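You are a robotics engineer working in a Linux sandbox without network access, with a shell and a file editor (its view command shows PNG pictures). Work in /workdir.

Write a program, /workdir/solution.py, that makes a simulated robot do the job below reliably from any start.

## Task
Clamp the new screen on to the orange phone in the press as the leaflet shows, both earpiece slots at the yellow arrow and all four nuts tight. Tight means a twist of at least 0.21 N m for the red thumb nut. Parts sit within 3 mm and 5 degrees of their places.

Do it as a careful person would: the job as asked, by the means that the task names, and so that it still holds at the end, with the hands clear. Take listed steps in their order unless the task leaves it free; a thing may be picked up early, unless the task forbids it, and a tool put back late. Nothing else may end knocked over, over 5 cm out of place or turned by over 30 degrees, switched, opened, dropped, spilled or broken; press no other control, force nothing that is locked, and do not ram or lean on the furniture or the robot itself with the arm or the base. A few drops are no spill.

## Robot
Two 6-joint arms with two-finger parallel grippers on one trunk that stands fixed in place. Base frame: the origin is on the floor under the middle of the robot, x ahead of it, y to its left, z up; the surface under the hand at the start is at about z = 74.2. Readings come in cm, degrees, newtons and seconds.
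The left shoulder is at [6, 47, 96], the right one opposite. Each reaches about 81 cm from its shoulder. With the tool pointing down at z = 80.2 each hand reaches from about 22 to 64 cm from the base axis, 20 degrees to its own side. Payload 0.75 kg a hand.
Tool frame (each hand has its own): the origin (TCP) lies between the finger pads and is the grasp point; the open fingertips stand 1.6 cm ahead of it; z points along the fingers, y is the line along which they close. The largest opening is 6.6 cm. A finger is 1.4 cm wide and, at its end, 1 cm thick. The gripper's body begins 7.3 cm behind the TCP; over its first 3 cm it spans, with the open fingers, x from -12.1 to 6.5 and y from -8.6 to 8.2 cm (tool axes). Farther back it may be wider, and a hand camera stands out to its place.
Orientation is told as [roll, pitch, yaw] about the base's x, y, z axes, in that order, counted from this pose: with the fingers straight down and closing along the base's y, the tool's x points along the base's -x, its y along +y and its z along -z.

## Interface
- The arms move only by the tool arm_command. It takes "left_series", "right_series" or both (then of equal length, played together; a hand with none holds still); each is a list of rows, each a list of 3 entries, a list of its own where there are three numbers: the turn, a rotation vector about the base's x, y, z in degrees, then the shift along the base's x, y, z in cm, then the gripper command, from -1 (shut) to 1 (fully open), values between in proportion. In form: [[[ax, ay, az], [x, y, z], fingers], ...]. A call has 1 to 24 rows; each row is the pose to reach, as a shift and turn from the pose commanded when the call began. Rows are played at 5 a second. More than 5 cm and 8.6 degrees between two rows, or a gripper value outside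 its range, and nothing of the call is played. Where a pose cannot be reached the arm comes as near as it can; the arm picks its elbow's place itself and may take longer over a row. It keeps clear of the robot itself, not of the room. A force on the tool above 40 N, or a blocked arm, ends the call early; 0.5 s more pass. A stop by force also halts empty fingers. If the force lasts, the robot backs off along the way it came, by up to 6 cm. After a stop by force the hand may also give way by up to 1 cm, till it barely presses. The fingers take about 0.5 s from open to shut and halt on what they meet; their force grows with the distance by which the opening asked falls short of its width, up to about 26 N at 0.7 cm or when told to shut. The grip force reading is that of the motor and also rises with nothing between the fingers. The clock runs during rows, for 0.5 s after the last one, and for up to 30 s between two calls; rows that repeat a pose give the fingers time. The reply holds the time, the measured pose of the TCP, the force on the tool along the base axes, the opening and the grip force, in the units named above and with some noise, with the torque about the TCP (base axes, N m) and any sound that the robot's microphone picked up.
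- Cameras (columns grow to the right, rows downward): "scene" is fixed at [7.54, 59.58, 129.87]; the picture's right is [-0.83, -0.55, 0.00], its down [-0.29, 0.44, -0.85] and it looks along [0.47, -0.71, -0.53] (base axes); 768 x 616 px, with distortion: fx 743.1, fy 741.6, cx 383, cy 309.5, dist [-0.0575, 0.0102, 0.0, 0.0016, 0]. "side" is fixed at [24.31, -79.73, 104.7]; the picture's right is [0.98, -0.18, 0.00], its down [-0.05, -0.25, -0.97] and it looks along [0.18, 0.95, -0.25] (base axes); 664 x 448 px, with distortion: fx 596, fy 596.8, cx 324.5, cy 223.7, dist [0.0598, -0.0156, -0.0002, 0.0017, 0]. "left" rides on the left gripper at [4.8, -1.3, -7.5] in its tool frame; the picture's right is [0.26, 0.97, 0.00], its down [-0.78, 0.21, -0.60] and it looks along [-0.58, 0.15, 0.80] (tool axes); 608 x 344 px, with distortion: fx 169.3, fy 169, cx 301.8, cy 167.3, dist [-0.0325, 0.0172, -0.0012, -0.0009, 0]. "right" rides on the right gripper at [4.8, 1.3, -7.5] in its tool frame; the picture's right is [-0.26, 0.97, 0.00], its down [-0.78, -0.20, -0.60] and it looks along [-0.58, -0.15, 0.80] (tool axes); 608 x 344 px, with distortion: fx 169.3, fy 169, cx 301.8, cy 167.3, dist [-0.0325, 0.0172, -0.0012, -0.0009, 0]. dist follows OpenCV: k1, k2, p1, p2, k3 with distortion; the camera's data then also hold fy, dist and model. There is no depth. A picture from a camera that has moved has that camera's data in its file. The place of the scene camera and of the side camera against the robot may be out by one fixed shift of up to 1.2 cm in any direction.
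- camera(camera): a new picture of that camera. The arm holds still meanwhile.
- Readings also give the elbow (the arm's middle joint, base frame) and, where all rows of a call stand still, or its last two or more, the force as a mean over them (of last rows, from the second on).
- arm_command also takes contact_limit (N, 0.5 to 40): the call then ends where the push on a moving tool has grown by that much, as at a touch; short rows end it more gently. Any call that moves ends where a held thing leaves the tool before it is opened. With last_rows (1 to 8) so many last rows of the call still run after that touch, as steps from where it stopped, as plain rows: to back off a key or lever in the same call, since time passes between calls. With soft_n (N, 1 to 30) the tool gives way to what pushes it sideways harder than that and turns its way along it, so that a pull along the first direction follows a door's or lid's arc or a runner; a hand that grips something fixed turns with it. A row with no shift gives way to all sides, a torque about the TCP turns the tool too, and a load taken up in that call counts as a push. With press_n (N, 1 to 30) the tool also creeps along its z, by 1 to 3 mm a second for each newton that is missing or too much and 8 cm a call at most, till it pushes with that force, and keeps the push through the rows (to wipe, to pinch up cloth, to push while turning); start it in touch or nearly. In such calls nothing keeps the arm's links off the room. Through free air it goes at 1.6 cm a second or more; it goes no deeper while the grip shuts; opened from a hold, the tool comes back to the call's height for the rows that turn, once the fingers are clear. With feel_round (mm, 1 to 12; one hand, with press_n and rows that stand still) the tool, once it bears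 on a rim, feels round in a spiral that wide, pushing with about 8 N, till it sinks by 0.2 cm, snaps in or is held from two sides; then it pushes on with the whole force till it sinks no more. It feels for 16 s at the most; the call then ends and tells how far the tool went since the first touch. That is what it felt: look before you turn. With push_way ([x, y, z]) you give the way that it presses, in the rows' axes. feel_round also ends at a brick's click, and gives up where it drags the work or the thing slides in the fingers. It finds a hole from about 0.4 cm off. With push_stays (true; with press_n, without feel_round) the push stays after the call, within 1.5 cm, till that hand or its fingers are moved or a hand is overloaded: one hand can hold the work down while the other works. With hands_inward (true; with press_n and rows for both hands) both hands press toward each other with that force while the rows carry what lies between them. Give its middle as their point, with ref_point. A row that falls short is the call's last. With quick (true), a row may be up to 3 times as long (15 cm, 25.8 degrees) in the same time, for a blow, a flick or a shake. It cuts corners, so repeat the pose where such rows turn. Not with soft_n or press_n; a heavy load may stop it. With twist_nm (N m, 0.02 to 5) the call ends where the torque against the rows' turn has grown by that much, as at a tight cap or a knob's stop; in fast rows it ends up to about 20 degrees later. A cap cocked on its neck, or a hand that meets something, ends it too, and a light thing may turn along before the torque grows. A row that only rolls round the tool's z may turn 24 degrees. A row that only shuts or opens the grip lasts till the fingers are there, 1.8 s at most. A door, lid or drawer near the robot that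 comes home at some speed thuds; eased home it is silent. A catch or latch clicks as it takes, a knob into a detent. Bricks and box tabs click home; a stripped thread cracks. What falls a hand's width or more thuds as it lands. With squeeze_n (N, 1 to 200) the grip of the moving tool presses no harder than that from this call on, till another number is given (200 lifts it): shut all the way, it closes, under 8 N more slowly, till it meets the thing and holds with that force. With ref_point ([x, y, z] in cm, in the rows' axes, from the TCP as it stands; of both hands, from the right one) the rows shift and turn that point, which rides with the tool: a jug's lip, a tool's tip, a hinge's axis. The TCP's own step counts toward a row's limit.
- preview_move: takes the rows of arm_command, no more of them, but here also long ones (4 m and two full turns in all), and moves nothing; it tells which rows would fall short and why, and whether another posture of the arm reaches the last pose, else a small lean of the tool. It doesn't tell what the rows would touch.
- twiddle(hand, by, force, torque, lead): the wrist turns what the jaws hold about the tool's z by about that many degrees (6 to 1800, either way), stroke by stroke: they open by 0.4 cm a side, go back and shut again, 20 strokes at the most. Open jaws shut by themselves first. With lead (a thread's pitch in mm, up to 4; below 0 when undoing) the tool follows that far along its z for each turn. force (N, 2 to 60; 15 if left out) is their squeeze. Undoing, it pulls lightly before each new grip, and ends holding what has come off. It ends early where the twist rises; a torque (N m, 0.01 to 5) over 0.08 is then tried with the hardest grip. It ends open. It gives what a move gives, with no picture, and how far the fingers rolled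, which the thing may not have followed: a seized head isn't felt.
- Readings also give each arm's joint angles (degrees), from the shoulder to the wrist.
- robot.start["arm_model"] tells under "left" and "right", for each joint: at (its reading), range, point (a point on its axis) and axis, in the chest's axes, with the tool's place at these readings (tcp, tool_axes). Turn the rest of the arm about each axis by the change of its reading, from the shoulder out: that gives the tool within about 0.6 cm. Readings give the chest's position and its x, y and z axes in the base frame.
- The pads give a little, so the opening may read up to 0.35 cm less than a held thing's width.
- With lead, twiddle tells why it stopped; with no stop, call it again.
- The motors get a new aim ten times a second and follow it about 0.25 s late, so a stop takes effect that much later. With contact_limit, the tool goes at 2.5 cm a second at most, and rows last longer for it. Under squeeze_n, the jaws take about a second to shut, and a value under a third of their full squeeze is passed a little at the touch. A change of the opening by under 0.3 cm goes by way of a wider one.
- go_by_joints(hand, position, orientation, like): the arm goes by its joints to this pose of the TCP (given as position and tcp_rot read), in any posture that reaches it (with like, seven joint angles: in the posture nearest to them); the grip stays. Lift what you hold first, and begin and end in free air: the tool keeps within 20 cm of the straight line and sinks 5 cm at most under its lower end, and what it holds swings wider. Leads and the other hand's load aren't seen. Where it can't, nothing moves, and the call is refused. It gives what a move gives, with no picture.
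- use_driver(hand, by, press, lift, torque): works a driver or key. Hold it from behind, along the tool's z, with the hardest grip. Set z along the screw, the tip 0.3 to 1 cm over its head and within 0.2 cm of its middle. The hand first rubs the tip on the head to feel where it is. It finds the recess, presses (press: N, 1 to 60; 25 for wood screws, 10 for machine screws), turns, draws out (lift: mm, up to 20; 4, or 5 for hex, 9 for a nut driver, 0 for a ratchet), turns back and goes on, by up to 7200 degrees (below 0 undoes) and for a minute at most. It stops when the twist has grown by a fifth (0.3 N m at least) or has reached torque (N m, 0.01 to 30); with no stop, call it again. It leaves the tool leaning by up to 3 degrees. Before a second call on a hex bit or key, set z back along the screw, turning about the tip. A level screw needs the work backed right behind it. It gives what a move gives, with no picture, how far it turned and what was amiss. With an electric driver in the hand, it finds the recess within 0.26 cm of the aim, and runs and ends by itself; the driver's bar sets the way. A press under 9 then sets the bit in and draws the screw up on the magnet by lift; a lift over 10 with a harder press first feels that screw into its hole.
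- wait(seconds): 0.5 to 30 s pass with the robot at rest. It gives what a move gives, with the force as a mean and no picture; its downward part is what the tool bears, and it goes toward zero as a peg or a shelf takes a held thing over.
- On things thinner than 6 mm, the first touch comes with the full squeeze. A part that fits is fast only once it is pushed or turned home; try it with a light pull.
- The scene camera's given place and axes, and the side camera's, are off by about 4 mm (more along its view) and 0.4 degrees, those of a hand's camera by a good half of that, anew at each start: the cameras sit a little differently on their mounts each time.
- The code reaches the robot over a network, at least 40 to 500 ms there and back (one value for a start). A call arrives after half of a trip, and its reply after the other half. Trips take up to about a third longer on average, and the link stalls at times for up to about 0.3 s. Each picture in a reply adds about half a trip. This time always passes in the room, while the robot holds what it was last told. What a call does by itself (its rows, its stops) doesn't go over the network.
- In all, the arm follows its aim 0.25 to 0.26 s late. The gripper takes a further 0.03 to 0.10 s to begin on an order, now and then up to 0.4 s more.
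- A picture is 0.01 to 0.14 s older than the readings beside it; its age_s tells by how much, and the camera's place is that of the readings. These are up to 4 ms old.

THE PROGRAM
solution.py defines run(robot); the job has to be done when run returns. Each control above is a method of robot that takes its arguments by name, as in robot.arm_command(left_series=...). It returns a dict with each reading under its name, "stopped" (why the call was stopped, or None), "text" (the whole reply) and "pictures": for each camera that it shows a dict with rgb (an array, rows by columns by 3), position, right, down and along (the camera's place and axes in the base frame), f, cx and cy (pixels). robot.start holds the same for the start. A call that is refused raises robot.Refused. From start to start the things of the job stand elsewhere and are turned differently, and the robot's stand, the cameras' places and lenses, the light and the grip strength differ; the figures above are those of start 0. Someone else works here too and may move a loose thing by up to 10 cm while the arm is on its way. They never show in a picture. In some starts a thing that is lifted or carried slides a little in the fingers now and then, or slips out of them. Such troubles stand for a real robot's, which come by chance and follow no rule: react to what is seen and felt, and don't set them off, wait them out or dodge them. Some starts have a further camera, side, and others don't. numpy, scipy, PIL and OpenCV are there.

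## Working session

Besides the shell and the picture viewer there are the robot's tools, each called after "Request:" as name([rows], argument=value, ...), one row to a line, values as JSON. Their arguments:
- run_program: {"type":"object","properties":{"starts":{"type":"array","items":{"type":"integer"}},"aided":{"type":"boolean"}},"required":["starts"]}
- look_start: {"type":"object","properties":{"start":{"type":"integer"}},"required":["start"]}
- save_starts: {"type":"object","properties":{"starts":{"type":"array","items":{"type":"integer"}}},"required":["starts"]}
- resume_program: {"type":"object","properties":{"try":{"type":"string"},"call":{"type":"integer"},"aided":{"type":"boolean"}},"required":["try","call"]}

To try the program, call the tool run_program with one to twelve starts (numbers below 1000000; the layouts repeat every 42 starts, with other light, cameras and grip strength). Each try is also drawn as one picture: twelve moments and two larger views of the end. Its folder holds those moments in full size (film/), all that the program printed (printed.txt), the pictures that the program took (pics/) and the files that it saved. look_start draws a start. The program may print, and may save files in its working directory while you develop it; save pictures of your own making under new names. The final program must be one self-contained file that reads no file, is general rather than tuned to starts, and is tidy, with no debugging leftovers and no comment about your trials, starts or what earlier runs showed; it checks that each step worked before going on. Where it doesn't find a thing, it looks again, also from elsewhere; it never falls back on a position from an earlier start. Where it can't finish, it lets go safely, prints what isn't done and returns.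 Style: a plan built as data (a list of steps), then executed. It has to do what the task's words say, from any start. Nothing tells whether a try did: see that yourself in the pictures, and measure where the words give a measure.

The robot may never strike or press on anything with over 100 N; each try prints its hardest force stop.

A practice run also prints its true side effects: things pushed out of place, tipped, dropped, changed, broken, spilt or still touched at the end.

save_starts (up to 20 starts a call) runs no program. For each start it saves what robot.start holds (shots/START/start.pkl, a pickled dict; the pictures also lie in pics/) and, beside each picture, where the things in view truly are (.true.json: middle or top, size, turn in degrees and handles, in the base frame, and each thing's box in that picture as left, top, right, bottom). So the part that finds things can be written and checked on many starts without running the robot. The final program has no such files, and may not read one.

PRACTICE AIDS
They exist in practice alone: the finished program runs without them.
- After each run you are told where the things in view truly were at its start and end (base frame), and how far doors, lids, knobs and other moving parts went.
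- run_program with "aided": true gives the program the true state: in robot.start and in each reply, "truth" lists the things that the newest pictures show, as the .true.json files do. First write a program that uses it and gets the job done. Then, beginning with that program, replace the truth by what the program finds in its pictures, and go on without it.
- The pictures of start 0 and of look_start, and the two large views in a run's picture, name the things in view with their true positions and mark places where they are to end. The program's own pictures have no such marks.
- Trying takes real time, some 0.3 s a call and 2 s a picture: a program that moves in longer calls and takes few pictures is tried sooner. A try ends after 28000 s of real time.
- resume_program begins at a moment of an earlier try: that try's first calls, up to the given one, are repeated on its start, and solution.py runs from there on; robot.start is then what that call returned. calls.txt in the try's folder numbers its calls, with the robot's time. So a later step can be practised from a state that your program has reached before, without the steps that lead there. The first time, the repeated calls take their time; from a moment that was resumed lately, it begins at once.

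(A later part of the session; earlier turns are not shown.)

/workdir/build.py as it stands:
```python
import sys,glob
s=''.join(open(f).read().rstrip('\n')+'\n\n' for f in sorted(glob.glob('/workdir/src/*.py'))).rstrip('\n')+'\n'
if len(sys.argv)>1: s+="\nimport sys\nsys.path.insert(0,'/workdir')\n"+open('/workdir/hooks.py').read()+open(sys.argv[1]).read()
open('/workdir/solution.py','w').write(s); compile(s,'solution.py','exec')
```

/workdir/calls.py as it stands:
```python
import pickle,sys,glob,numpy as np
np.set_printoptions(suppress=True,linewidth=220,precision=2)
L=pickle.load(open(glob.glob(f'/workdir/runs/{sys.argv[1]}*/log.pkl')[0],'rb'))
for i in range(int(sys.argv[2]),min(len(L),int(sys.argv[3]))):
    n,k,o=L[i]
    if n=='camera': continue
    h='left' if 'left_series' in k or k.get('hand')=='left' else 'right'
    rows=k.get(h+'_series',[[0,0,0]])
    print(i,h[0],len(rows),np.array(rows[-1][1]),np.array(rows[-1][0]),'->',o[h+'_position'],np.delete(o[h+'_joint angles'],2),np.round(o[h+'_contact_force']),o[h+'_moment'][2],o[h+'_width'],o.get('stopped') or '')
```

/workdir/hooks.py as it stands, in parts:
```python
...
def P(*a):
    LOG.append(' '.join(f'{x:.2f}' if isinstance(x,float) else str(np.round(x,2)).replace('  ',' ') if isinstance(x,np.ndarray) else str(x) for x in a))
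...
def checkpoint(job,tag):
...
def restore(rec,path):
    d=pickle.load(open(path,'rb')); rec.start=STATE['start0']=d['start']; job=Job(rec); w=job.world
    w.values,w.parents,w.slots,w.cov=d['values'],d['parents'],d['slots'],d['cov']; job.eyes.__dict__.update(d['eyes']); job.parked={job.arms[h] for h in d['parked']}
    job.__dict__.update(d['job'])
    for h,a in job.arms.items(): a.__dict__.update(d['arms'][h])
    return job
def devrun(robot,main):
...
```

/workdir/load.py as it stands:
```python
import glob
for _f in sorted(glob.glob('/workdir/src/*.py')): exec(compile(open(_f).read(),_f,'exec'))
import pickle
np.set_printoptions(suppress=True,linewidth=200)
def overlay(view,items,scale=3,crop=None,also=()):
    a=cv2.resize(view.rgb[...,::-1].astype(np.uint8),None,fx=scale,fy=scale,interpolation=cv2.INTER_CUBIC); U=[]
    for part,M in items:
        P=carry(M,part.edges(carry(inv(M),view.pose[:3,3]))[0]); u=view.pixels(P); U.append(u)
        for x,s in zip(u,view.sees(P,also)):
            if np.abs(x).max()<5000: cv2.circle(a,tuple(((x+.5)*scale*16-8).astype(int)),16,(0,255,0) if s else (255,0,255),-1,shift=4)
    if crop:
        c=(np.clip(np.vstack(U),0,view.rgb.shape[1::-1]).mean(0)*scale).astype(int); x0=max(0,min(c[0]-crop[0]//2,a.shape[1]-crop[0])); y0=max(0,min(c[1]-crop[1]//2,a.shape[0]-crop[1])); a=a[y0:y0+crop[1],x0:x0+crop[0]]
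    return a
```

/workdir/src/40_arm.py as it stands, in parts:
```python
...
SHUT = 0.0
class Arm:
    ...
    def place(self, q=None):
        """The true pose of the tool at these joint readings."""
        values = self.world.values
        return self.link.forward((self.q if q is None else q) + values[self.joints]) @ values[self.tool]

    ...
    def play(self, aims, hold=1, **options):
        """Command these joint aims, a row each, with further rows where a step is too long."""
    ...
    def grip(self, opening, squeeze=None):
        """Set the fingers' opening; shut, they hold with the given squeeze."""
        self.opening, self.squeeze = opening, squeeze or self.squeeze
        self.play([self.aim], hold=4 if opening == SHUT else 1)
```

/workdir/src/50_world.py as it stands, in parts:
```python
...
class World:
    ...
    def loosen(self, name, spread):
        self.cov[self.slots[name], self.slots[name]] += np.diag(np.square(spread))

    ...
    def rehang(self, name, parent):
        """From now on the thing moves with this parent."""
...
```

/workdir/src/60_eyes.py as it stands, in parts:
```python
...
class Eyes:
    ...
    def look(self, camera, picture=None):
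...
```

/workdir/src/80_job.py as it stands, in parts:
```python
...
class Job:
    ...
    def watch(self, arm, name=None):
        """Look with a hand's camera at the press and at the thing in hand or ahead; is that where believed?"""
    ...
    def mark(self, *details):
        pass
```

View /workdir/start0/pics/000_scene.png

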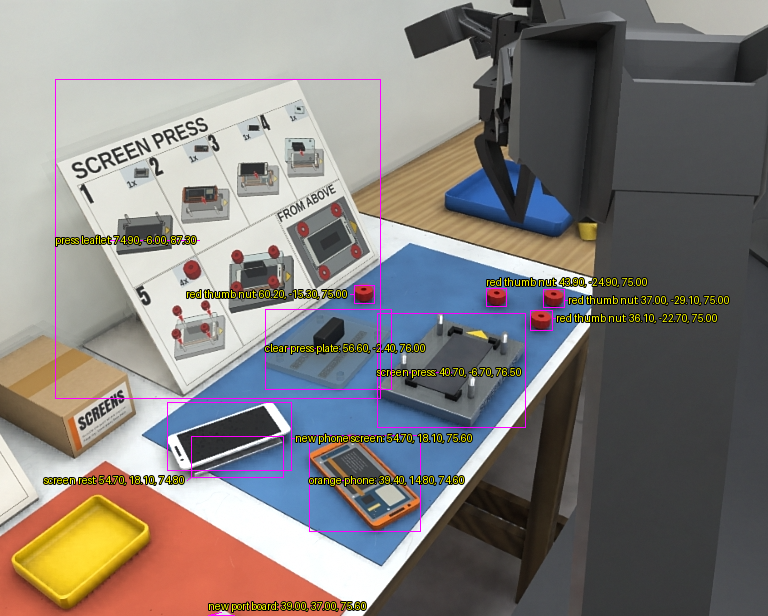

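```bash
cd /workdir && ./lg 014 | tail -40; echo; ./lg 015 | cut -c1-400 | tail -30; ls runs/015_start2 runs/014_start2; cat dev.py; grep -n "tw " -A3 runs/015_start2/log.txt | tail -8
```

```text
   v4 right nut 3 FAIL 0.00 0/50 0.00
the nut 3 is not where it was
  align 0.14 looks 3
#21 t=219 down nut 3 right miss [-0.19 -0.26 -0.14 -0.55 0.14 1.87] w 4.36 F [-6. -5. 5.]
      in press [ 16.03  0.26 -0.04  0.09  0.14 128.36] in tool [-0.33 0.08 1.96] z -0.00
#24 t=224 lifted nut 3 right miss [-0.16 -0.09 -0.19 -0.37 0.23 1.91] w 2.64 F [ 0. 0. -8.]
      in press [ 16.52 -0.02  2.38 -0.66  0.55 127.96] in tool [-0.19 -0.03 1.91] z 2.42
  align 0.05 looks 4
#35 t=245 hover nut 3 right miss [ 0.04 -0.03 0.39 0.22 -0.25 -0.42] w 2.64 F [2. 3. 4.]
      in press [ 5.08 -4.4  5.09  0.16  0.3 -45.42] in tool [-0.2 -0.04 1.92] z 5.10
#37 t=247 seated nut 3 right miss [-0.03 0.04 -0.07 -0.35 0.38 0.75] w 2.59 F [-7. -8. 7.]
      in press [ 5.03 -4.49  4.64 -0.22 -0.48 -44.25] in tool [-0.15 -0.04 1.91] z 4.64
CHECKPOINT on call 37
#39 t=250 turn nut 3 right miss [0. 0. 0. 0. 0. 0.] w 2.54 F [-10. -16.  8.]
      in press [ 5.04 -4.51  4.56 -0.69 -0.39 -83.05] in tool [-0.22 -0.04 1.88] z 4.57
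      torque [ 0.2 -0.3  0.13] chest axes: [[1.0, 0.0, 0.0001], [0.0, 1.0, 0.0001], [-0.0001, -0.0001, 1.0]] 9.54
#41 t=253 turn nut 3 right miss [0. 0. 0. 0. 0. 0.] w 2.54 F [ -7. -12. 11.]
      in press [  5.   -4.51  4.52  -1.24  -0.31 -123.45] in tool [-0.24 -0.04 1.92] z 4.53
      torque [ 0.17 -0.11 0.05] chest axes: [[1.0, 0.0, 0.0002], [0.0, 1.0, 0.0002], [-0.0002, -0.0002, 1.0]] -30.89
#43 t=256 turn nut 3 right miss [0. 0. 0. 0. 0. 0.] w 2.54 F [ -6. -10.  8.]
      in press [  4.94  -4.48  4.4  -1.7   0.17 -163.5 ] in tool [-0.2 -0.04 1.8 ] z 4.41
      torque [ 0.28 -0.13 0.06] chest axes: [[1.0, 0.0, 0.0002], [0.0, 1.0, 0.0002], [-0.0002, -0.0002, 1.0]] -70.90
#45 t=259 turn nut 3 right miss [0. 0. 0. 0. 0. 0.] w 2.54 F [-4. -7. 6.]
      in press [ 4.92 -4.16  4.06  1.47 -0.02 156.97] in tool [-0.15 -0.05 1.75] z 4.07
      torque [ 0.26 -0.16 0.07] chest axes: [[1.0, 0.0, 0.0002], [0.0, 1.0, 0.0002], [-0.0002, -0.0002, 1.0]] -110.50
#47 t=262 turn nut 3 right miss [0. 0. 0. 0. 0. 0.] w 2.54 F [-1. -3. 8.]
      in press [ 5.  -4.3  4.38  1.24 -0.5 116.05] in tool [-0.12 -0.05 1.7 ] z 4.38
      torque [ 0.1  0.03 -0.01] chest axes: [[1.0, 0.0, 0.0002], [0.0, 1.0, 0.0002], [-0.0002, -0.0002, 1.0]] -151.32
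#49 t=265 turn nut 3 right miss [0. 0. 0. 0. 0. 0.] w 2.54 F [-4. -6. 4.]
      in press [ 5.05 -4.33 4.39 0.42 -0.39 76.59] in tool [-0.09 -0.06 1.68] z 4.40
      torque [-0.01 -0.1  0.07] chest axes: [[1.0, 0.0, 0.0001], [0.0, 1.0, 0.0001], [-0.0001, -0.0001, 1.0]] 169.23
#51 t=268 turn nut 3 right miss [0. 0. 0. 0. 0. 0.] w 2.54 F [ -8. -12.  2.]
      in press [ 5.14 -4.42 4.43 0.23 -0.48 36.74] in tool [-0.09 -0.05 1.66] z 4.44
      torque [ 0.09 -0.18 0.08] chest axes: [[1.0, 0.0, 0.0], [0.0, 1.0, 0.0001], [0.0, -0.0001, 1.0]] 129.39
#53 t=272 turn nut 3 right miss [0. 0. 0. 0. 0. 0.] w 2.54 F [ -7. -11.  2.]
      in press [ 5.15 -4.46 4.38 -0.13 -0.89 -3.48] in tool [-0.1 -0.06 1.66] z 4.39
      torque [ 0.1 -0.17 0.1 ] chest axes: [[1.0, 0.0, 0.0001], [0.0, 1.0, 0.0001], [-0.0001, -0.0001, 1.0]] 89.18
CHECKPOINT turned call 53
#56 t=275 left nut 3 right miss [0. 0. 0. 0. 0. 0.] w 3.54 F [-0. 0. -8.]
      in press [ 5.11 -4.46 4.37 -0.51 -1.29 -3.06] in tool [-0.02 -0.05 5.71] z 4.38

#5 t=308 tw nut 3 right miss [0. 0. 0. 0. 0. 0.] w 6.17 F [1. 1. 1.]
      in press [ 5.05 -4.46 4.39 -0.03 -0.66 -4.78] in tool [ 0.05 -0.02 1.49] z 4.40
    ['time_s: 307.9', 'right_contact_force: [1.0, 0.9, 0.9]', 'right_mean force: [1.07, 1.39, 0.71]', 'right_moment: [-0.23, 0.14, 0.05]', 'right_width: 6.17', 'right_grasp_force: 0.0', 'rig
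#7 t=353 tw nut 3 right miss [0. 0. 0. 0. 0. 0.] w 2.67 F [ 7. 11. 2.]
      in press [ 5.04 -4.43 4.38 -0.  -0.53 -4.63] in tool [-0.04 0.01 1.49] z 4.39
    ['time_s: 352.9', 'right_contact_force: [7.0, 10.7, 2.2]', 'right_moment: [-0.26, 0.15, 0.06]', 'right_width: 2.67', 'right_grasp_force: 9.5', 'right_joint angles: [55.4, 42.9, 0.0, 75.3
#9 t=412 tw nut 3 right miss [0. 0. 0. 0. 0. 0.] w 2.51 F [-4. -6. -0.]
      in press [ 5.07 -4.43 4.37 0.12 -0.52 -4.57] in tool [-0.03 0.01 1.75] z 4.38
    ['time_s: 411.9', 'right_contact_force: [-4.2, -6.1, -0.2]', 'right_mean force: [-5.1, -7.36, 0.01]', 'right_moment: [0.31, -0.09, 0.0]', 'right_width: 2.51', 'right_grasp_force: 24.1', 
#11 t=478 tw nut 3 right miss [0. 0. 0. 0. 0. 0.] w 4.03 F [-1. -2. -1.]
      in press [ 5.04 -4.44 4.36 0.21 -0.51 -5.18] in tool [-0.05 0.01 1.58] z 4.37
    ['time_s: 478.1', 'right_contact_force: [-0.6, -1.6, -1.0]', 'right_mean force: [-0.47, -0.88, -0.87]', 'right_moment: [0.27, -0.12, 0.0]', 'right_width: 4.03', 'right_grasp_force: 0.1',
#13 t=546 tw nut 3 right miss [0. 0. 0. 0. 0. 0.] w 6.59 F [-4. -5. 0.]
      in press [ 4.96 -4.44 4.29 0.25 -0.49 -4.36] in tool [-0.41 0.11 1.26] z 4.30
    ['time_s: 545.8', 'right_contact_force: [-3.5, -5.3, 0.3]', 'right_mean force: [-4.06, -5.42, 0.27]', 'right_moment: [0.24, -0.08, -0.02]', 'right_width: 6.59', 'right_grasp_force: 0.2',
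runs/014_start2:
calls.txt
ck_on.pkl
ck_turned.pkl
fail_004_nut3.jpg
film
film.png
keep.pkl
log.pkl
log.txt
m_010_down.jpg
m_011_lifted.jpg
m_016_hover.jpg
m_017_seated.jpg
m_018_turn.jpg
m_019_turn.jpg
m_020_turn.jpg
m_021_turn.jpg
m_022_turn.jpg
m_023_turn.jpg
m_024_turn.jpg
m_025_turn.jpg
m_026_left.jpg
pics
printed.txt
solution.py

runs/015_start2:
calls.txt
film
film.png
log.pkl
log.txt
m_001_tw.jpg
m_002_tw.jpg
m_003_tw.jpg
m_004_tw.jpg
m_005_tw.jpg
pics
printed.txt
solution.py
"""Development helpers (not part of the final program)."""
import numpy as np, pickle, os
from scipy.spatial.transform import Rotation as Rot
R0=np.diag([-1.,1,-1])
def rpy2R(rpy): return Rot.from_euler('xyz',rpy,degrees=True).as_matrix()@R0
def R2rpy(R): return Rot.from_matrix(R@R0).as_euler('xyz',degrees=True)
def rv(v): return Rot.from_rotvec(np.array(v,float),degrees=True).as_matrix()
def torv(R): return Rot.from_matrix(R).as_rotvec(degrees=True)
class Rec:
    def __init__(s,robot):
        s.r=robot; s.log=[('start',{},robot.start)]; s.last=robot.start; s.start=robot.start; s.Refused=robot.Refused
    def __getattr__(s,n):
        f=getattr(s.r,n)
        def g(**k):
            o=f(**k); s.log.append((n,k,o))
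            if isinstance(o,dict) and 'left_position' in o: s.last=o
            return o
        return g
    def save(s,n='log.pkl'): pickle.dump(s.log,open(n,'wb'))
def pose(o,h): return np.array(o[h+'_position'],float),rpy2R(o[h+'_tcp_rot'])
def rel(r,h,dp,dr=(0,0,0),g=1,step=3.,hold=0,**k):
    dp=np.array(dp,float);dr=np.array(dr,float)
    n=int(max(1,np.ceil(np.linalg.norm(dp)/step),np.ceil(np.linalg.norm(dr)/8.)))
    m=int(np.ceil(n/(24-hold))); n=int(np.ceil(n/m))
    for _ in range(m):
        rows=[[list(dr/m*(i+1)/n),list(dp/m*(i+1)/n),g] for i in range(n)]
        o=r.arm_command(**{h+'_series':rows+[rows[-1]]*hold},**k)
    return o
def go(r,h,p,R,g=1,it=1,**k):
    for _ in range(it):
        p0,Ra=pose(r.last,h)
        o=rel(r,h,np.array(p)-p0,torv(R@Ra.T),g,**k)
        p1,R1=pose(o,h)
        print(h,'go',np.round(p,1),'err',np.round(p1-p,2),np.round(torv(R1@R.T),1),'F',o[h+'_contact_force'],o['stopped'],np.round(o[h+'_joint angles']))
    return o
def th(o,n): return [t for t in o['truth'] if t['name']==n]
16:#11 t=478 tw nut 3 right miss [0. 0. 0. 0. 0. 0.] w 4.03 F [-1. -2. -1.]
17-      in press [ 5.04 -4.44 4.36 0.21 -0.51 -5.18] in tool [-0.05 0.01 1.58] z 4.37
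18-    ['time_s: 478.1', 'right_contact_force: [-0.6, -1.6, -1.0]', 'right_mean force: [-0.47, -0.88, -0.87]', 'right_moment: [0.27, -0.12, 0.0]', 'right_width: 4.03', 'right_grasp_force: 0.1', 'right_joint angles: [55.4, 43.1, 0.0, 75.0, -2.7, 65.7, 146.8]', 'fingers rolled: 310.0', 'strokes: 7']
19-   v5 right press ok 0.99 90/395 0.12
--
21:#13 t=546 tw nut 3 right miss [0. 0. 0. 0. 0. 0.] w 6.59 F [-4. -5. 0.]
22-      in press [ 4.96 -4.44 4.29 0.25 -0.49 -4.36] in tool [-0.41 0.11 1.26] z 4.30
23-    ['time_s: 545.8', 'right_contact_force: [-3.5, -5.3, 0.3]', 'right_mean force: [-4.06, -5.42, 0.27]', 'right_moment: [0.24, -0.08, -0.02]', 'right_width: 6.59', 'right_grasp_force: 0.2', 'right_joint angles: [55.9, 43.2, 0.0, 75.4, -2.8, 64.6, 125.7]', 'fingers rolled: 97.0', 'strokes: 3', 'stopped: the twist at the wrist rose to the torque asked for']
```

```bash
cd /workdir && python calls.py 014 0 70; cat runs/015_start2/calls.txt | tail -20; ls shots/0; cat shots/0/*scene*.true.json 2>/dev/null | head -c 3000
```

```text
0 r 1 0 0 -> [38.73, -2.29, 83.34] [ 49.7  40.6  73.7  13.9  55.1 130.6] [ 0.  1. -8.] -0.11 2.76 
1 r 23 [  5.96 -14.14  -4.77] [-14.46 -12.77 115.12] -> [45.08, -15.77, 80.71] [39.8 42.3 74.5 -3.1 67.1 13.3] [2. 2. 3.] -0.03 4.36 
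3 r 4 [-0.16  0.47 -2.95] [ 0.83 -0.87  0.13] -> [45.19, -15.52, 77.95] [40.  44.9 75.5 -3.5 62.7 13.9] [3. 2. 4.] -0.05 4.36 
5 r 8 [-0.32 -0.08 -0.16] [ 0.21  0.55 -0.12] -> [44.75, -15.67, 77.74] [40.  44.3 77.1 -3.1 61.5 13.9] [-2. -2.  3.] 0.03 4.36 
7 r 8 [ 0.24 -0.05  0.06] [-0.32  0.38  0.66] -> [45.04, -15.83, 77.82] [39.6 44.9 75.9 -2.9 62.8 12.7] [ 1. -0.  4.] 0.07 4.36 
9 r 8 [0.43 0.17 7.81] [ 0.94 -1.43 -0.43] -> [44.88, -15.96, 83.64] [39.7 39.2 74.2 -2.9 70.5 12.6] [-1.  1. -8.] 0.06 4.36 
11 r 6 [-5.54 -1.23 -3.32] [-0.16  0.12 19.25] -> [39.65, -17.03, 81.1] [43.1 32.9 91.4 -3.7 58.6 -1.6] [12. 11. -5.] -0.1 4.36 
13 r 5 [-0.6  -0.43 -4.77] [-1.13  1.84 -1.19] -> [39.26, -17.09, 77.59] [43.1 36.6 92.7 -3.  54.1 -1.1] [2. 0. 4.] 0.01 4.36 
15 r 8 [0.05 0.02 0.16] [-0.04 -0.15 -2.45] -> [39.45, -17.3, 77.76] [42.8 36.3 92.9 -3.4 54.   1.3] [3. 1. 3.] 0.12 4.36 
17 r 8 [-0.07  0.15 -0.01] [ 0.    0.05 -1.41] -> [39.31, -16.99, 77.74] [43.1 36.6 92.3 -3.  54.6  2.8] [ 0. -0.  5.] 0.08 4.36 
19 r 4 [ 0.15 -0.26 -1.4 ] [-0.26 -0.51  0.32] -> [39.27, -17.25, 76.34] [43.1 38.  93.2 -3.7 52.3  3.1] [4. 2. 4.] -0.03 4.36 
20 r 2 [ 0.31  0.05 -0.22] [ 0.43  0.14 -0.11] -> [39.19, -17.36, 75.95] [43.1 38.5 93.1 -3.7 52.1  3.1] [-6. -5.  5.] -0.03 4.36 
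22 r 5 [0. 0. 0.] [0. 0. 0.] -> [39.28, -17.32, 75.9] [42.9 38.6 93.  -3.4 52.1  2.8] [-9. -8.  3.] -0.05 2.64 
23 r 5 [0.15 0.04 3.76] [ 0.48 -0.81 -0.1 ] -> [39.17, -17.61, 78.29] [42.8 35.7 92.9 -3.4 55.8  2.4] [ 0.  0. -8.] 0.0 2.64 
25 r 22 [-2.14  5.94  1.96] [-1.31  6.28 99.41] -> [37.61, -11.54, 81.52] [ 49.4  36.8  83.3  -3.2  63.4 -90.6] [ -9. -10.   1.] 0.06 2.64 
26 r 21 [-2.46  5.06  1.85] [-1.35  4.89 87.51] -> [35.14, -6.59, 83.16] [  55.5   39.4   74.9   -3.4   69.2 -172.2] [ -7. -12.   0.] 0.0 2.64 
28 r 4 [-0.01  0.26 -2.54] [ 0.22 -0.34 -0.38] -> [35.17, -6.12, 80.99] [  55.8   41.9   74.9   -3.6   66.3 -171.8] [-2. -3.  4.] -0.04 2.64 
30 r 8 [-0.16 -0.03 -0.1 ] [ 0.25  0.35 -0.16] -> [35.23, -6.03, 81.01] [  55.8   41.7   75.1   -3.5   65.7 -171.9] [1. 2. 5.] 0.1 2.64 
32 r 8 [ 0.01 -0.28 -0.14] [-0.35  0.18 -0.01] -> [35.26, -6.34, 80.76] [  55.5   41.9   75.3   -3.3   65.9 -172.2] [-2. -3.  4.] 0.05 2.64 
34 r 8 [-0.03  0.03  0.11] [ 0.04 -0.27  0.07] -> [35.21, -6.3, 80.93] [  55.6   41.4   75.8   -3.7   65.4 -171.6] [2. 3. 4.] 0.05 2.64 
36 r 3 [ 0.19  0.27 -0.56] [ 0.21 -0.05  1.05] -> [35.09, -6.32, 80.44] [  55.7   42.    75.8   -3.6   65.1 -172.5] [-7. -8.  7.] 0.01 2.59 
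38 r 9 [-0.    0.01 -0.  ] [  1.14  -2.08 -39.93] -> [35.19, -6.3, 80.41] [  55.6   42.1   75.6   -3.5   65.3 -133.4] [-10. -16.   8.] 0.13 2.54 
40 r 9 [ 0.    0.01 -0.  ] [  1.14  -2.08 -39.93] -> [35.18, -6.39, 80.37] [ 55.5  42.2  75.5  -3.4  65.5 -93.3] [ -7. -12.  11.] 0.05 2.54 
42 r 9 [0.01 0.   0.  ] [  1.14  -2.08 -39.93] -> [35.09, -6.39, 80.17] [ 55.5  42.2  76.   -3.1  64.9 -53.4] [ -6. -10.   8.] 0.06 2.54 
44 r 9 [ 0.01 -0.    0.  ] [  1.14  -2.08 -39.93] -> [35.07, -6.34, 80.11] [ 55.6  42.2  76.1  -3.1  64.7 -13.6] [-4. -7.  6.] 0.07 2.54 
46 r 9 [ 0.   -0.01  0.  ] [  1.14  -2.08 -39.93] -> [35.09, -6.32, 80.07] [55.7 42.1 76.2 -3.5 64.4 27.3] [-1. -3.  8.] -0.01 2.54 
48 r 9 [-0.   -0.01  0.  ] [  1.14  -2.08 -39.93] -> [35.08, -6.33, 80.08] [55.8 42.1 76.3 -3.8 64.4 67.1] [-4. -6.  4.] 0.07 2.54 
50 r 9 [-0. -0.  0.] [  1.14  -2.08 -39.93] -> [35.08, -6.34, 80.08] [ 55.8  42.3  76.   -3.9  64.7 107. ] [ -8. -12.   2.] 0.08 2.54 
52 r 9 [-0.01 -0.   -0.  ] [  1.14  -2.08 -39.93] -> [35.08, -6.34, 80.06] [ 55.8  42.5  75.7  -3.9  65.1 147.2] [ -7. -11.   2.] 0.1 2.54 
54 r 2 [0. 0. 0.] [0. 0. 0.] -> [35.13, -6.24, 80.05] [ 55.8  42.5  75.6  -3.9  64.9 147.2] [-4. -6.  1.] -0.01 3.54 
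55 r 7 [0.16 0.01 5.51] [ 0.68 -0.9  -0.02] -> [35.07, -6.4, 84.02] [ 55.9  38.9  74.1  -3.9  70.5 147.1] [-0.  0. -8.] 0.01 3.54 
152 261.1 s camera
153 263.9 s arm_command
154 264.1 s camera
155 267.1 s arm_command
156 267.3 s camera
157 270.1 s arm_command
158 270.3 s camera
159 271.8 s arm_command
160 276.9 s arm_command
161 281.8 s arm_command
162 307.9 s twiddle
163 308.1 s camera
164 352.9 s twiddle
165 353.1 s camera
166 411.9 s twiddle
167 412.1 s camera
168 478.1 s twiddle
169 478.3 s camera
170 545.8 s twiddle
171 546.1 s camera
pics
start.pkl
```

```bash
cd /workdir && cat > x3.py <<'EOF'
def truth_nut(o,near):
    c=[t for t in o.get('truth',[]) if t['name'].startswith('red thumb')]
    if not c: return None
    return min(c,key=lambda t:np.linalg.norm(np.array(t.get('middle',t.get('top')))-near))
def main(r):
    job=restore(r,'/workdir/runs/014_start2/ck_on.pkl')
    w=job.world; arm=job.arms['right']; name='nut 3'
    def rep(tag):
        w.loosen(name,(.05,.05,.3,1,1,0))
        job.watch(arm,name); o=r.log[-1][2]; job.mark(tag,arm,name,arm.place())
        P('    truth',[t for t in o.get('truth',[]) if 'nut' in t['name'] or 'screen press' in t['name']][:5] if tag=='rel' else [(t.get('middle'),t.get('turn')) for t in o.get('truth',[]) if ('nut' in t['name'] and t.get('middle',[0,0,0])[2]>77) or t['name']=='screen press'])
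    arm.grip(3.8); w.rehang(name,'press'); arm.holds=None
    rep('rel')
    for s in range(5):
        # centre on the nut
        q0=arm.q.copy()
        arm.grip(SHUT,12)
        for k in range(4):
            arm.play([arm.aim+[0,0,0,0,0,7.9*(j+1)] for j in range(10)],twist_nm=0.25)
            P('   roll',arm.q[5],arm.aim[5]-arm.q[5],'Mz',arm.torque[2],'w',arm.width,arm.stopped,r.last.get('sound'))
            if arm.stopped: break
        st=arm.stopped
        arm.grip(3.8); rep('stroke')
        if st: break
        arm.play([arm.aim+[0,0,0,0,0,-7.9*(j+1)] for j in range(40)])
    checkpoint(job,'down')
def run(robot): devrun(robot,main)
EOF
python build.py x3.py
```

```text
(no output)
```

Request:
resume_program(try="014_start2", call=142, aided=true)

```text
start 2: the program ran to its end; ended at 377 s after 47 calls; force stops 0; side effects: none; picture: runs/016_start2/film.png
truly, at the start (base frame, cm): screen press middle [38.7, -0.6, 76.5], turned -90.0 degrees; orange phone middle [39.9, 15.2, 74.6], turned 175.0 degrees; new phone screen middle [57.5, 17.3, 75.6], turned 67.0 degrees; clear press plate middle [55.5, -7.5, 76.0], turned -104.0 degrees; red thumb nut middle [34.5, -13.2, 75.0], turned -44.0 degrees; red thumb nut middle [41.0, -25.7, 75.0], turned 171.0 degrees; red thumb nut middle [44.5, -15.0, 75.0], turned 139.0 degrees; red thumb nut middle [50.6, -24.3, 75.0], turned 116.0 degrees; screen rest middle [57.5, 17.3, 74.8], turned -113.0 degrees; new port board middle [39.0, 42.0, 75.6], turned 0.0 degrees; board rest middle [39.0, 42.0, 74.8], turned -90.0 degrees
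truly, at the end (base frame, cm): screen press middle [38.8, -0.6, 76.5], turned -90.0 degrees; orange phone middle [38.7, -0.6, 76.4], turned -90.0 degrees; new phone screen middle [38.7, -0.6, 76.8], turned -90.0 degrees; clear press plate middle [38.8, -0.6, 78.9], turned -90.0 degrees; red thumb nut middle [34.5, -13.2, 75.0], turned -44.0 degrees; red thumb nut middle [41.0, -25.7, 75.0], turned 171.0 degrees; red thumb nut middle [34.4, -5.6, 79.1], turned -154.0 degrees; red thumb nut middle [50.6, -24.3, 75.0], turned 116.0 degrees; new port board middle [39.0, 42.0, 75.6], turned 0.0 degrees; board rest middle [39.0, 42.0, 74.8], turned -90.0 degrees; screen rest middle [57.5, 17.3, 74.8], turned -113.0 degrees; yellow scrap tray middle [55.5, 42.0, 75.1], turned -90.0 degrees; press leaflet middle [74.7, -2.9, 87.3], turned -91.0 degrees; burnt port board middle [58.0, 55.0, 74.4], turned -10.0 degrees
```

```bash
cd /workdir && grep -v '  v.* ok ' runs/016_start2/log.txt | cut -c1-700
```

```text
#2 t=248 rel nut 3 right miss [0. 0. 0. 0. 0. 0.] w 3.76 F [-4. -6. 4.]
      in press [ 5.06 -4.53  4.55 -0.71 -0.61 -44.25] in tool [-0.22 0.01 1.79] z 4.56
    truth [{'name': 'screen press', 'centre': [38.8, -0.6, 76.5], 'size': [17.2, 12.0, 4.7], 'yaw': -90.0, 'tilt': 0, 'foot_top_z': [74.2, 78.9]}, {'name': 'red thumb nut', 'centre': [34.5, -13.2, 75.0], 'size': [2.8, 2.8, 1.7], 'yaw': -44.0, 'tilt': 0, 'foot_top_z': [74.2, 75.9]}, {'name': 'red thumb nut', 'centre': [41.0, -25.7, 75.0], 'size': [2.8, 2.8, 1.7], 'yaw': 171.0, 'tilt': 0, 'foot_top_z': [74.2, 75.9]}, {'name': 'red thumb nut', 'centre': [34.4, -5.6, 79.6], 'size': [2.8, 2.8, 1.7], 'yaw': -9.0, 'tilt': 0, 'foot_top_z': [78.8, 80.5]}, {'name': 'red thumb nut', 'centre': [50.6, -24.3, 75.0], 'size':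 [2.8, 2.8, 1.7], 'yaw': 116.0, 'tilt': 0, 'foot_top_z': [74.2, 75.9]}]
   roll -94.54 1.18 Mz 0.02 w 2.67 None None
   roll -15.21 0.85 Mz -0.03 w 2.57 None None
   roll 63.99 0.66 Mz 0.02 w 2.54 None None
   roll 142.96 0.69 Mz 0.10 w 2.54 None None
#9 t=264 stroke nut 3 right miss [0. 0. 0. 0. 0. 0.] w 3.82 F [-6. -9. 3.]
      in press [ 5.14 -4.49  4.48 -0.98 -0.81 -44.29] in tool [-0.05 -0.06 1.57] z 4.49
    truth [(None, None)]
   roll -94.50 1.14 Mz 0.10 w 2.53 None None
   roll -15.44 1.09 Mz 0.03 w 2.57 None None
   roll 64.13 0.52 Mz -0.01 w 2.57 None None
   roll 143.21 0.44 Mz 0.04 w 2.57 None None
#18 t=290 stroke nut 3 right miss [0. 0. 0. 0. 0. 0.] w 3.84 F [-2. -4. 0.]
      in press [ 5.13 -4.47  4.37 -0.55 -0.83 -44.35] in tool [-0.15 -0.06 1.47] z 4.38
    truth [(None, None)]
   roll -94.61 1.25 Mz 0.01 w 2.57 None None
   roll -15.43 1.08 Mz 0.06 w 2.57 None None
   roll 63.97 0.68 Mz -0.05 w 2.57 None None
   roll 143.00 0.64 Mz 0.06 w 2.57 None None
#27 t=315 stroke nut 3 right miss [0. 0. 0. 0. 0. 0.] w 3.85 F [-3. -5. -0.]
      in press [ 5.12 -4.5  4.26 -0.59 -0.79 -44.33] in tool [-0.14 -0.06 1.51] z 4.27
    truth [(None, None)]
   roll -94.57 1.21 Mz 0.07 w 2.56 None None
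   roll -15.69 1.33 Mz 0.06 w 2.56 None None
   roll 63.92 0.73 Mz -0.03 w 2.56 None None
   roll 143.10 0.54 Mz 0.11 w 2.56 None None
#36 t=341 stroke nut 3 right miss [0. 0. 0. 0. 0. 0.] w 3.84 F [ 0. 0. -0.]
      in press [ 5.1  -4.48  4.18 -0.24 -0.5 -44.06] in tool [-0.12 -0.04 1.56] z 4.19
    truth [(None, None)]
   roll -94.75 1.39 Mz 0.12 w 2.52 None None
   roll -15.35 0.99 Mz -0.02 w 2.52 None None
   roll 64.18 0.47 Mz -0.03 w 2.52 None None
   roll 142.96 0.68 Mz 0.01 w 2.52 None None
#45 t=367 stroke nut 3 right miss [0. 0. 0. 0. 0. 0.] w 3.86 F [0. 0. 0.]
      in press [ 5.11 -4.46  4.03 -0.04 -0.42 -44.16] in tool [-0.1 -0.04 1.7 ] z 4.04
    truth [(None, None)]
CHECKPOINT down call 47
```

```bash
cd /workdir && tail -3 runs/016_start2/calls.txt && cat > x3.py <<'EOF'
def tn(o): return [(t['name'][:3],t['centre'],t['yaw'],t['tilt'],t['foot_top_z']) for t in o.get('truth',[]) if ('nut' in t['name'] and t['centre'][2]>77) or t['name'] in('screen press','clear press plate')]
def main(r):
    job=restore(r,'/workdir/runs/016_start2/ck_down.pkl')
    w=job.world; arm=job.arms['right']; name='nut 3'
    def rep(tag):
        w.loosen(name,(.05,.05,.3,1,1,0))
        job.watch(arm,name); o=r.log[-1][2]; job.mark(tag,arm,name,arm.place())
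        P('    truth',tn(o))
    rep('rel')
    for s in range(2):
        arm.grip(SHUT,26)
        for k in range(26):
            arm.play([arm.aim+[0,0,0,0,0,4*(j+1)] for j in range(3)],hold=2)
            P('   roll',arm.q[5],arm.aim[5]-arm.q[5],'Mz',arm.torque[2],'w',arm.width,arm.stopped,[l for l in r.last['text'].split('\n') if 'sound' in l or 'hear' in l])
            if k%4==3: job.eyes.look('right'); P('    truth',tn(r.log[-1][2]))
            if arm.stopped or abs(arm.torque[2])>.5: break
        st=arm.stopped or abs(arm.torque[2])>.5
        arm.grip(3.8); rep('stroke')
        if st: break
        arm.play([arm.aim+[0,0,0,0,0,-7.9*(j+1)] for j in range(39)])
    checkpoint(job,'down')
def run(robot): devrun(robot,main)
EOF
python build.py x3.py
```

```text
187 366.9 s camera
188 372.1 s arm_command
189 376.8 s arm_command
```

Request:
resume_program(try="016_start2", call=189, aided=true)

```text
start 2: the program ran to its end; ended at 497 s after 75 calls; force stops 0; side effects: none; picture: runs/017_start2/film.png
truly, at the start (base frame, cm): screen press middle [38.7, -0.6, 76.5], turned -90.0 degrees; orange phone middle [39.9, 15.2, 74.6], turned 175.0 degrees; new phone screen middle [57.5, 17.3, 75.6], turned 67.0 degrees; clear press plate middle [55.5, -7.5, 76.0], turned -104.0 degrees; red thumb nut middle [34.5, -13.2, 75.0], turned -44.0 degrees; red thumb nut middle [41.0, -25.7, 75.0], turned 171.0 degrees; red thumb nut middle [44.5, -15.0, 75.0], turned 139.0 degrees; red thumb nut middle [50.6, -24.3, 75.0], turned 116.0 degrees; screen rest middle [57.5, 17.3, 74.8], turned -113.0 degrees; new port board middle [39.0, 42.0, 75.6], turned 0.0 degrees; board rest middle [39.0, 42.0, 74.8], turned -90.0 degrees
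truly, at the end (base frame, cm): screen press middle [38.8, -0.5, 76.5], turned -90.0 degrees; orange phone middle [38.7, -0.6, 76.4], turned -90.0 degrees; new phone screen middle [38.7, -0.5, 76.8], turned -90.0 degrees; clear press plate middle [38.8, -0.6, 78.9], turned -90.0 degrees; red thumb nut middle [34.5, -13.2, 75.0], turned -44.0 degrees; red thumb nut middle [41.0, -25.7, 75.0], turned 171.0 degrees; red thumb nut middle [34.3, -5.5, 78.9], turned -64.0 degrees; red thumb nut middle [50.6, -24.3, 75.0], turned 116.0 degrees; new port board middle [39.0, 42.0, 75.6], turned 0.0 degrees; board rest middle [39.0, 42.0, 74.8], turned -90.0 degrees; screen rest middle [57.5, 17.3, 74.8], turned -113.0 degrees; yellow scrap tray middle [55.5, 42.0, 75.1], turned -90.0 degrees; press leaflet middle [74.7, -2.9, 87.3], turned -91.0 degrees; burnt port board middle [58.0, 55.0, 74.4], turned -10.0 degrees
```

```bash
cd /workdir && grep -v '  v.* ok ' runs/017_start2/log.txt | cut -c1-300
```

```text
#1 t=376 rel nut 3 right miss [0. 0. 0. 0. 0. 0.] w 3.86 F [ -6. -10. -1.]
      in press [ 5.04 -4.53  4.02 -0.03 -0.61 -43.75] in tool [-0.1  0.05 1.82] z 4.03
    truth [('scr', [38.8, -0.6, 76.5], -90.0, 0, [74.2, 78.9]), ('cle', [38.9, -0.6, 78.9], -90.0, 0, [77.1, 80.7]), ('red', [34.4, -5.6, 79.1], -155.0, 0, [78.2, 79.9])]
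   roll -161.46 1.10 Mz 0.14 w 2.51 None []
   roll -149.10 0.75 Mz 0.07 w 2.51 None []
   roll -137.42 1.07 Mz 0.14 w 2.51 None []
   roll -125.48 1.12 Mz 0.07 w 2.51 None []
    truth [('scr', [38.8, -0.6, 76.5], -90.0, 0, [74.2, 78.9]), ('cle', [38.8, -0.6, 78.9], -90.0, 0, [77.1, 80.7]), ('red', [34.4, -5.6, 79.1], 158.0, 0, [78.2, 79.9])]
   roll -113.59 1.24 Mz 0.13 w 2.51 None []
   roll -101.54 1.18 Mz 0.11 w 2.51 None []
   roll -89.51 1.15 Mz 0.09 w 2.51 None []
   roll -77.84 1.48 Mz 0.12 w 2.51 None []
    truth [('scr', [38.8, -0.6, 76.5], -90.0, 0, [74.2, 78.9]), ('cle', [38.8, -0.6, 78.9], -90.0, 0, [77.1, 80.7]), ('red', [34.4, -5.6, 79.1], 111.0, 0, [78.2, 79.9])]
   roll -65.56 1.21 Mz 0.07 w 2.51 None []
   roll -53.31 0.95 Mz 0.08 w 2.51 None []
   roll -41.55 1.20 Mz 0.07 w 2.51 None []
   roll -29.26 0.90 Mz 0.00 w 2.51 None []
    truth [('scr', [38.8, -0.6, 76.5], -90.0, 0, [74.2, 78.9]), ('cle', [38.9, -0.6, 78.9], -90.0, 0, [77.1, 80.7]), ('red', [34.4, -5.6, 79.0], 62.0, 0, [78.2, 79.9])]
   roll -17.19 0.83 Mz -0.04 w 2.51 None []
   roll -4.94 0.58 Mz 0.00 w 2.51 None []
   roll 6.74 0.91 Mz -0.06 w 2.51 None []
   roll 18.95 0.70 Mz -0.05 w 2.51 None []
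    truth [('scr', [38.8, -0.6, 76.5], -90.0, 0, [74.2, 78.9]), ('cle', [38.9, -0.6, 78.9], -90.0, 0, [77.1, 80.7]), ('red', [34.4, -5.5, 79.0], 14.0, 0, [78.2, 79.9])]
   roll 30.58 1.06 Mz 0.08 w 2.51 None []
   roll 43.19 0.46 Mz -0.04 w 2.51 None []
   roll 55.15 0.49 Mz 0.02 w 2.51 None []
   roll 67.20 0.44 Mz 0.04 w 2.51 None []
    truth [('scr', [38.8, -0.6, 76.5], -90.0, 0, [74.2, 78.9]), ('cle', [38.9, -0.6, 78.9], -90.0, 0, [77.1, 80.7]), ('red', [34.4, -5.5, 79.0], -34.0, 0, [78.2, 79.9])]
   roll 78.93 0.72 Mz 0.05 w 2.51 None []
   roll 90.94 0.70 Mz 0.06 w 2.51 None []
   roll 102.95 0.69 Mz 0.13 w 2.51 None []
   roll 115.13 0.52 Mz 0.12 w 2.51 None []
    truth [('scr', [38.8, -0.6, 76.5], -90.0, 0, [74.2, 78.9]), ('cle', [38.9, -0.6, 78.9], -90.0, 0, [77.1, 80.7]), ('red', [34.4, -5.5, 79.0], -82.0, 0, [78.1, 79.8])]
   roll 126.88 0.77 Mz 0.10 w 2.51 None []
   roll 138.79 0.86 Mz 0.09 w 2.51 None []
#36 t=427 stroke nut 3 right miss [0. 0. 0. 0. 0. 0.] w 3.80 F [ 1. 1. -0.]
      in press [ 5.11 -4.48  3.96  0.01 -0.69 -43.83] in tool [-0.14 -0.05 1.79] z 3.96
    truth [('scr', [38.8, -0.6, 76.5], -90.0, 0, [74.2, 78.9]), ('cle', [38.9, -0.6, 78.9], -90.0, 0, [77.1, 80.7]), ('red', [34.4, -5.5, 79.0], -105.0, 0, [78.1, 79.8])]
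   roll -157.57 1.12 Mz 0.09 w 2.58 None []
   roll -145.32 0.87 Mz 0.11 w 2.58 None []
   roll -133.28 0.83 Mz 0.15 w 2.58 None []
   roll -121.50 1.05 Mz 0.04 w 2.61 None []
    truth [('scr', [38.8, -0.5, 76.5], -90.0, 0, [74.2, 78.9]), ('cle', [38.8, -0.6, 78.9], -90.0, 0, [77.1, 80.7]), ('red', [34.3, -5.5, 79.0], -154.0, 0, [78.1, 79.8])]
   roll -109.46 1.00 Mz 0.11 w 2.61 None []
   roll -97.53 1.08 Mz 0.07 w 2.61 None []
   roll -85.44 0.99 Mz 0.06 w 2.61 None []
   roll -73.41 0.95 Mz 0.07 w 2.60 None []
    truth [('scr', [38.8, -0.5, 76.5], -90.0, 0, [74.2, 78.9]), ('cle', [38.8, -0.6, 78.9], -90.0, 0, [77.1, 80.7]), ('red', [34.3, -5.5, 79.0], 157.0, 0, [78.1, 79.8])]
   roll -61.47 1.01 Mz -0.03 w 2.60 None []
   roll -49.45 0.99 Mz 0.01 w 2.50 None []
   roll -37.52 1.07 Mz 0.03 w 2.50 None []
   roll -25.66 1.21 Mz 0.01 w 2.50 None []
    truth [('scr', [38.8, -0.5, 76.5], -90.0, 0, [74.2, 78.9]), ('cle', [38.8, -0.6, 78.9], -90.0, 0, [77.1, 80.7]), ('red', [34.3, -5.5, 78.9], 105.0, 0, [78.1, 79.8])]
   roll -13.30 0.85 Mz 0.03 w 2.50 None []
   roll -1.21 0.76 Mz -0.04 w 2.50 None []
   roll 10.73 0.82 Mz -0.04 w 2.50 None []
   roll 22.84 0.70 Mz 0.00 w 2.50 None []
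    truth [('scr', [38.8, -0.5, 76.5], -90.0, 0, [74.2, 78.9]), ('cle', [38.8, -0.6, 78.9], -90.0, 0, [77.1, 80.7]), ('red', [34.3, -5.5, 78.9], 57.0, 0, [78.1, 79.8])]
   roll 35.02 0.53 Mz 0.00 w 2.50 None []
   roll 46.84 0.70 Mz 0.06 w 2.50 None []
   roll 58.93 0.61 Mz 0.11 w 2.50 None []
   roll 70.99 0.56 Mz 0.14 w 2.50 None []
    truth [('scr', [38.8, -0.5, 76.5], -90.0, 0, [74.2, 78.9]), ('cle', [38.8, -0.6, 78.9], -90.0, 0, [77.0, 80.7]), ('red', [34.3, -5.5, 78.9], 9.0, 0, [78.0, 79.8])]
   roll 83.20 0.35 Mz 0.03 w 2.50 None []
   roll 94.94 0.61 Mz 0.00 w 2.50 None []
   roll 107.12 0.43 Mz 0.08 w 2.50 None []
   roll 119.09 0.45 Mz 0.09 w 2.50 None []
    truth [('scr', [38.8, -0.5, 76.5], -90.0, 0, [74.2, 78.9]), ('cle', [38.8, -0.6, 78.9], -90.0, 1, [77.0, 80.8]), ('red', [34.3, -5.5, 78.9], -40.0, 0, [78.0, 79.7])]
   roll 131.28 0.26 Mz 0.09 w 2.50 None []
   roll 143.09 0.46 Mz 0.09 w 2.50 None []
#73 t=487 stroke nut 3 right miss [0. 0. 0. 0. 0. 0.] w 3.84 F [-4. -7. 1.]
      in press [ 5.14 -4.48  3.82 -0.22 -0.93 -44.05] in tool [-0.1 -0.03 2. ] z 3.83
    truth [('scr', [38.8, -0.5, 76.5], -90.0, 0, [74.2, 78.9]), ('cle', [38.8, -0.6, 78.9], -90.0, 1, [77.0, 80.8]), ('red', [34.3, -5.5, 78.9], -64.0, 0, [78.0, 79.7])]
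CHECKPOINT down call 75
```

```bash
cd /workdir && cat t4.py t5.py lib_t.py
```

```text
from load import *
from lib_t import load
import sys,time
TN={'press':'screen press','phone':'orange phone','screen':'new phone screen','plate':'clear press plate'}
class R: pass
def setup(i):
    s,T=load(i); r=R(); r.start=s; w=World(); arms={h:Arm(r,h,w) for h in('left','right')}
    for n,tn in TN.items():
        t=[t for t in T if t['name']==tn][0]; w.put(n,None,flat(*t['centre'][:2],t['foot_top_z'][0],t['yaw']),LYING)
    for n,t in zip(NUTS,[t for t in T if t['name']=='red thumb nut']): w.put(n,None,flat(*t['centre'][:2],TABLE,0),LYING)
    w.put('rest',None,raised(w.place('screen'),-1.2),LYING)
    return w,arms
def lean(g): return round(np.degrees(np.arcsin(g[2,0])))
if __name__=='__main__':
  for i in range(42):
    w,arms=setup(i); out=f'{i:2d}'; t0=time.time(); P=w.place('press')
    for n in('phone','screen','plate'):
        room=Room(w,set(PARTS)-{n}); res=[(plan_carry(a,PARTS[n],w.place(n),P@SEATS[n],room),h) for h,a in arms.items()]
        (c,g,tw),h=min(res,key=lambda x:x[0][0]); out+=f' {n[:2]} '+(f'{h[0]}{lean(g):3d} {c:3.1f}' if g is not None else '--------')
        w.put(n,'press',SEATS[n],LYING)
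    room=Room(w,{'press','plate'})
    for x,y in STUDS:
        res=[]
        for h,a in arms.items():
            for l in range(0,-46,-5):
                rg=stroke_range(a,P@flat(x,y,4.4,0),grip_pose(.6,l),room,3.6)
                if len(rg)>12: res.append((-l,h[0],5*(len(rg)-1))); break
        out+=' |'+' '.join(f'{h}{l}/{n}' for l,h,n in sorted(res))
    print(out,flush=True)
from t4 import *
for i in range(42):
    w,arms=setup(i); P=w.place('press'); out=''
    for n in('phone','screen','plate'):
        room=Room(w,set(PARTS)-{n}); part=PARTS[n]; H=HOLDS[part]; M=w.place(n)
        res=[(plan_carry(a,part,M,P@SEATS[n],room),h) for h,a in arms.items()]
        c=min(r[0][0] for r in res)
        if c>3:
            o=f' | {n} ({M[0,3]:.0f},{M[1,3]:.0f},{yaw_of(M):.0f}) d={min(np.hypot(*(M[:2,3]-a.link.shoulder[:2])) for a in arms.values()):.0f}'
            for base,op,lee in ([(0,H.opening,1.5)]+([(90,6.6,0)] if n=='plate' else [])):
                for psi in (0,10,20,30):
                    best=(np.inf,)
                    for h,a in arms.items():
                        for l in range(-50,41,5):
                            G=[grip_pose(H.floor,l,base+sp+sg*psi,al) for sp in(0,180) for sg in(1,-1) for al in(-lee,0,lee)]
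                            c,k=easiest(a,np.array([M@g for g in G]),room,op)
                            if c+(l/25)**2<best[0]: best=(c+(l/25)**2,h[0],l,base,psi,G[k])
                    if best[0]<np.inf:
                        ok=easiest(arms['left' if best[1]=='l' else 'right'],np.array([spun(P@SEATS[n],t)@best[5] for t in TWINS.get(part,(0,))]),room,op)[0]
                        o+=f' [{best[1]} lean {best[2]} spin {base} psi {psi} c {best[0]:.1f} place {ok:.1f}]'; break
            out+=o
        w.put(n,'press',SEATS[n],LYING)
    if out: print(i,out,flush=True)
import pickle,json
def load(i):
    s=pickle.load(open(f'/workdir/shots/{i}/start.pkl','rb'))
    th={}
    for c in s['pictures']:
        for t in json.load(open(f'/workdir/shots/{i}/pics/000_{c}.true.json'))['things']:
            k=(t['name'],tuple(t.get('centre',t.get('top',[]))))
            if k not in th: th[k]=t
    return s,list(th.values())
```

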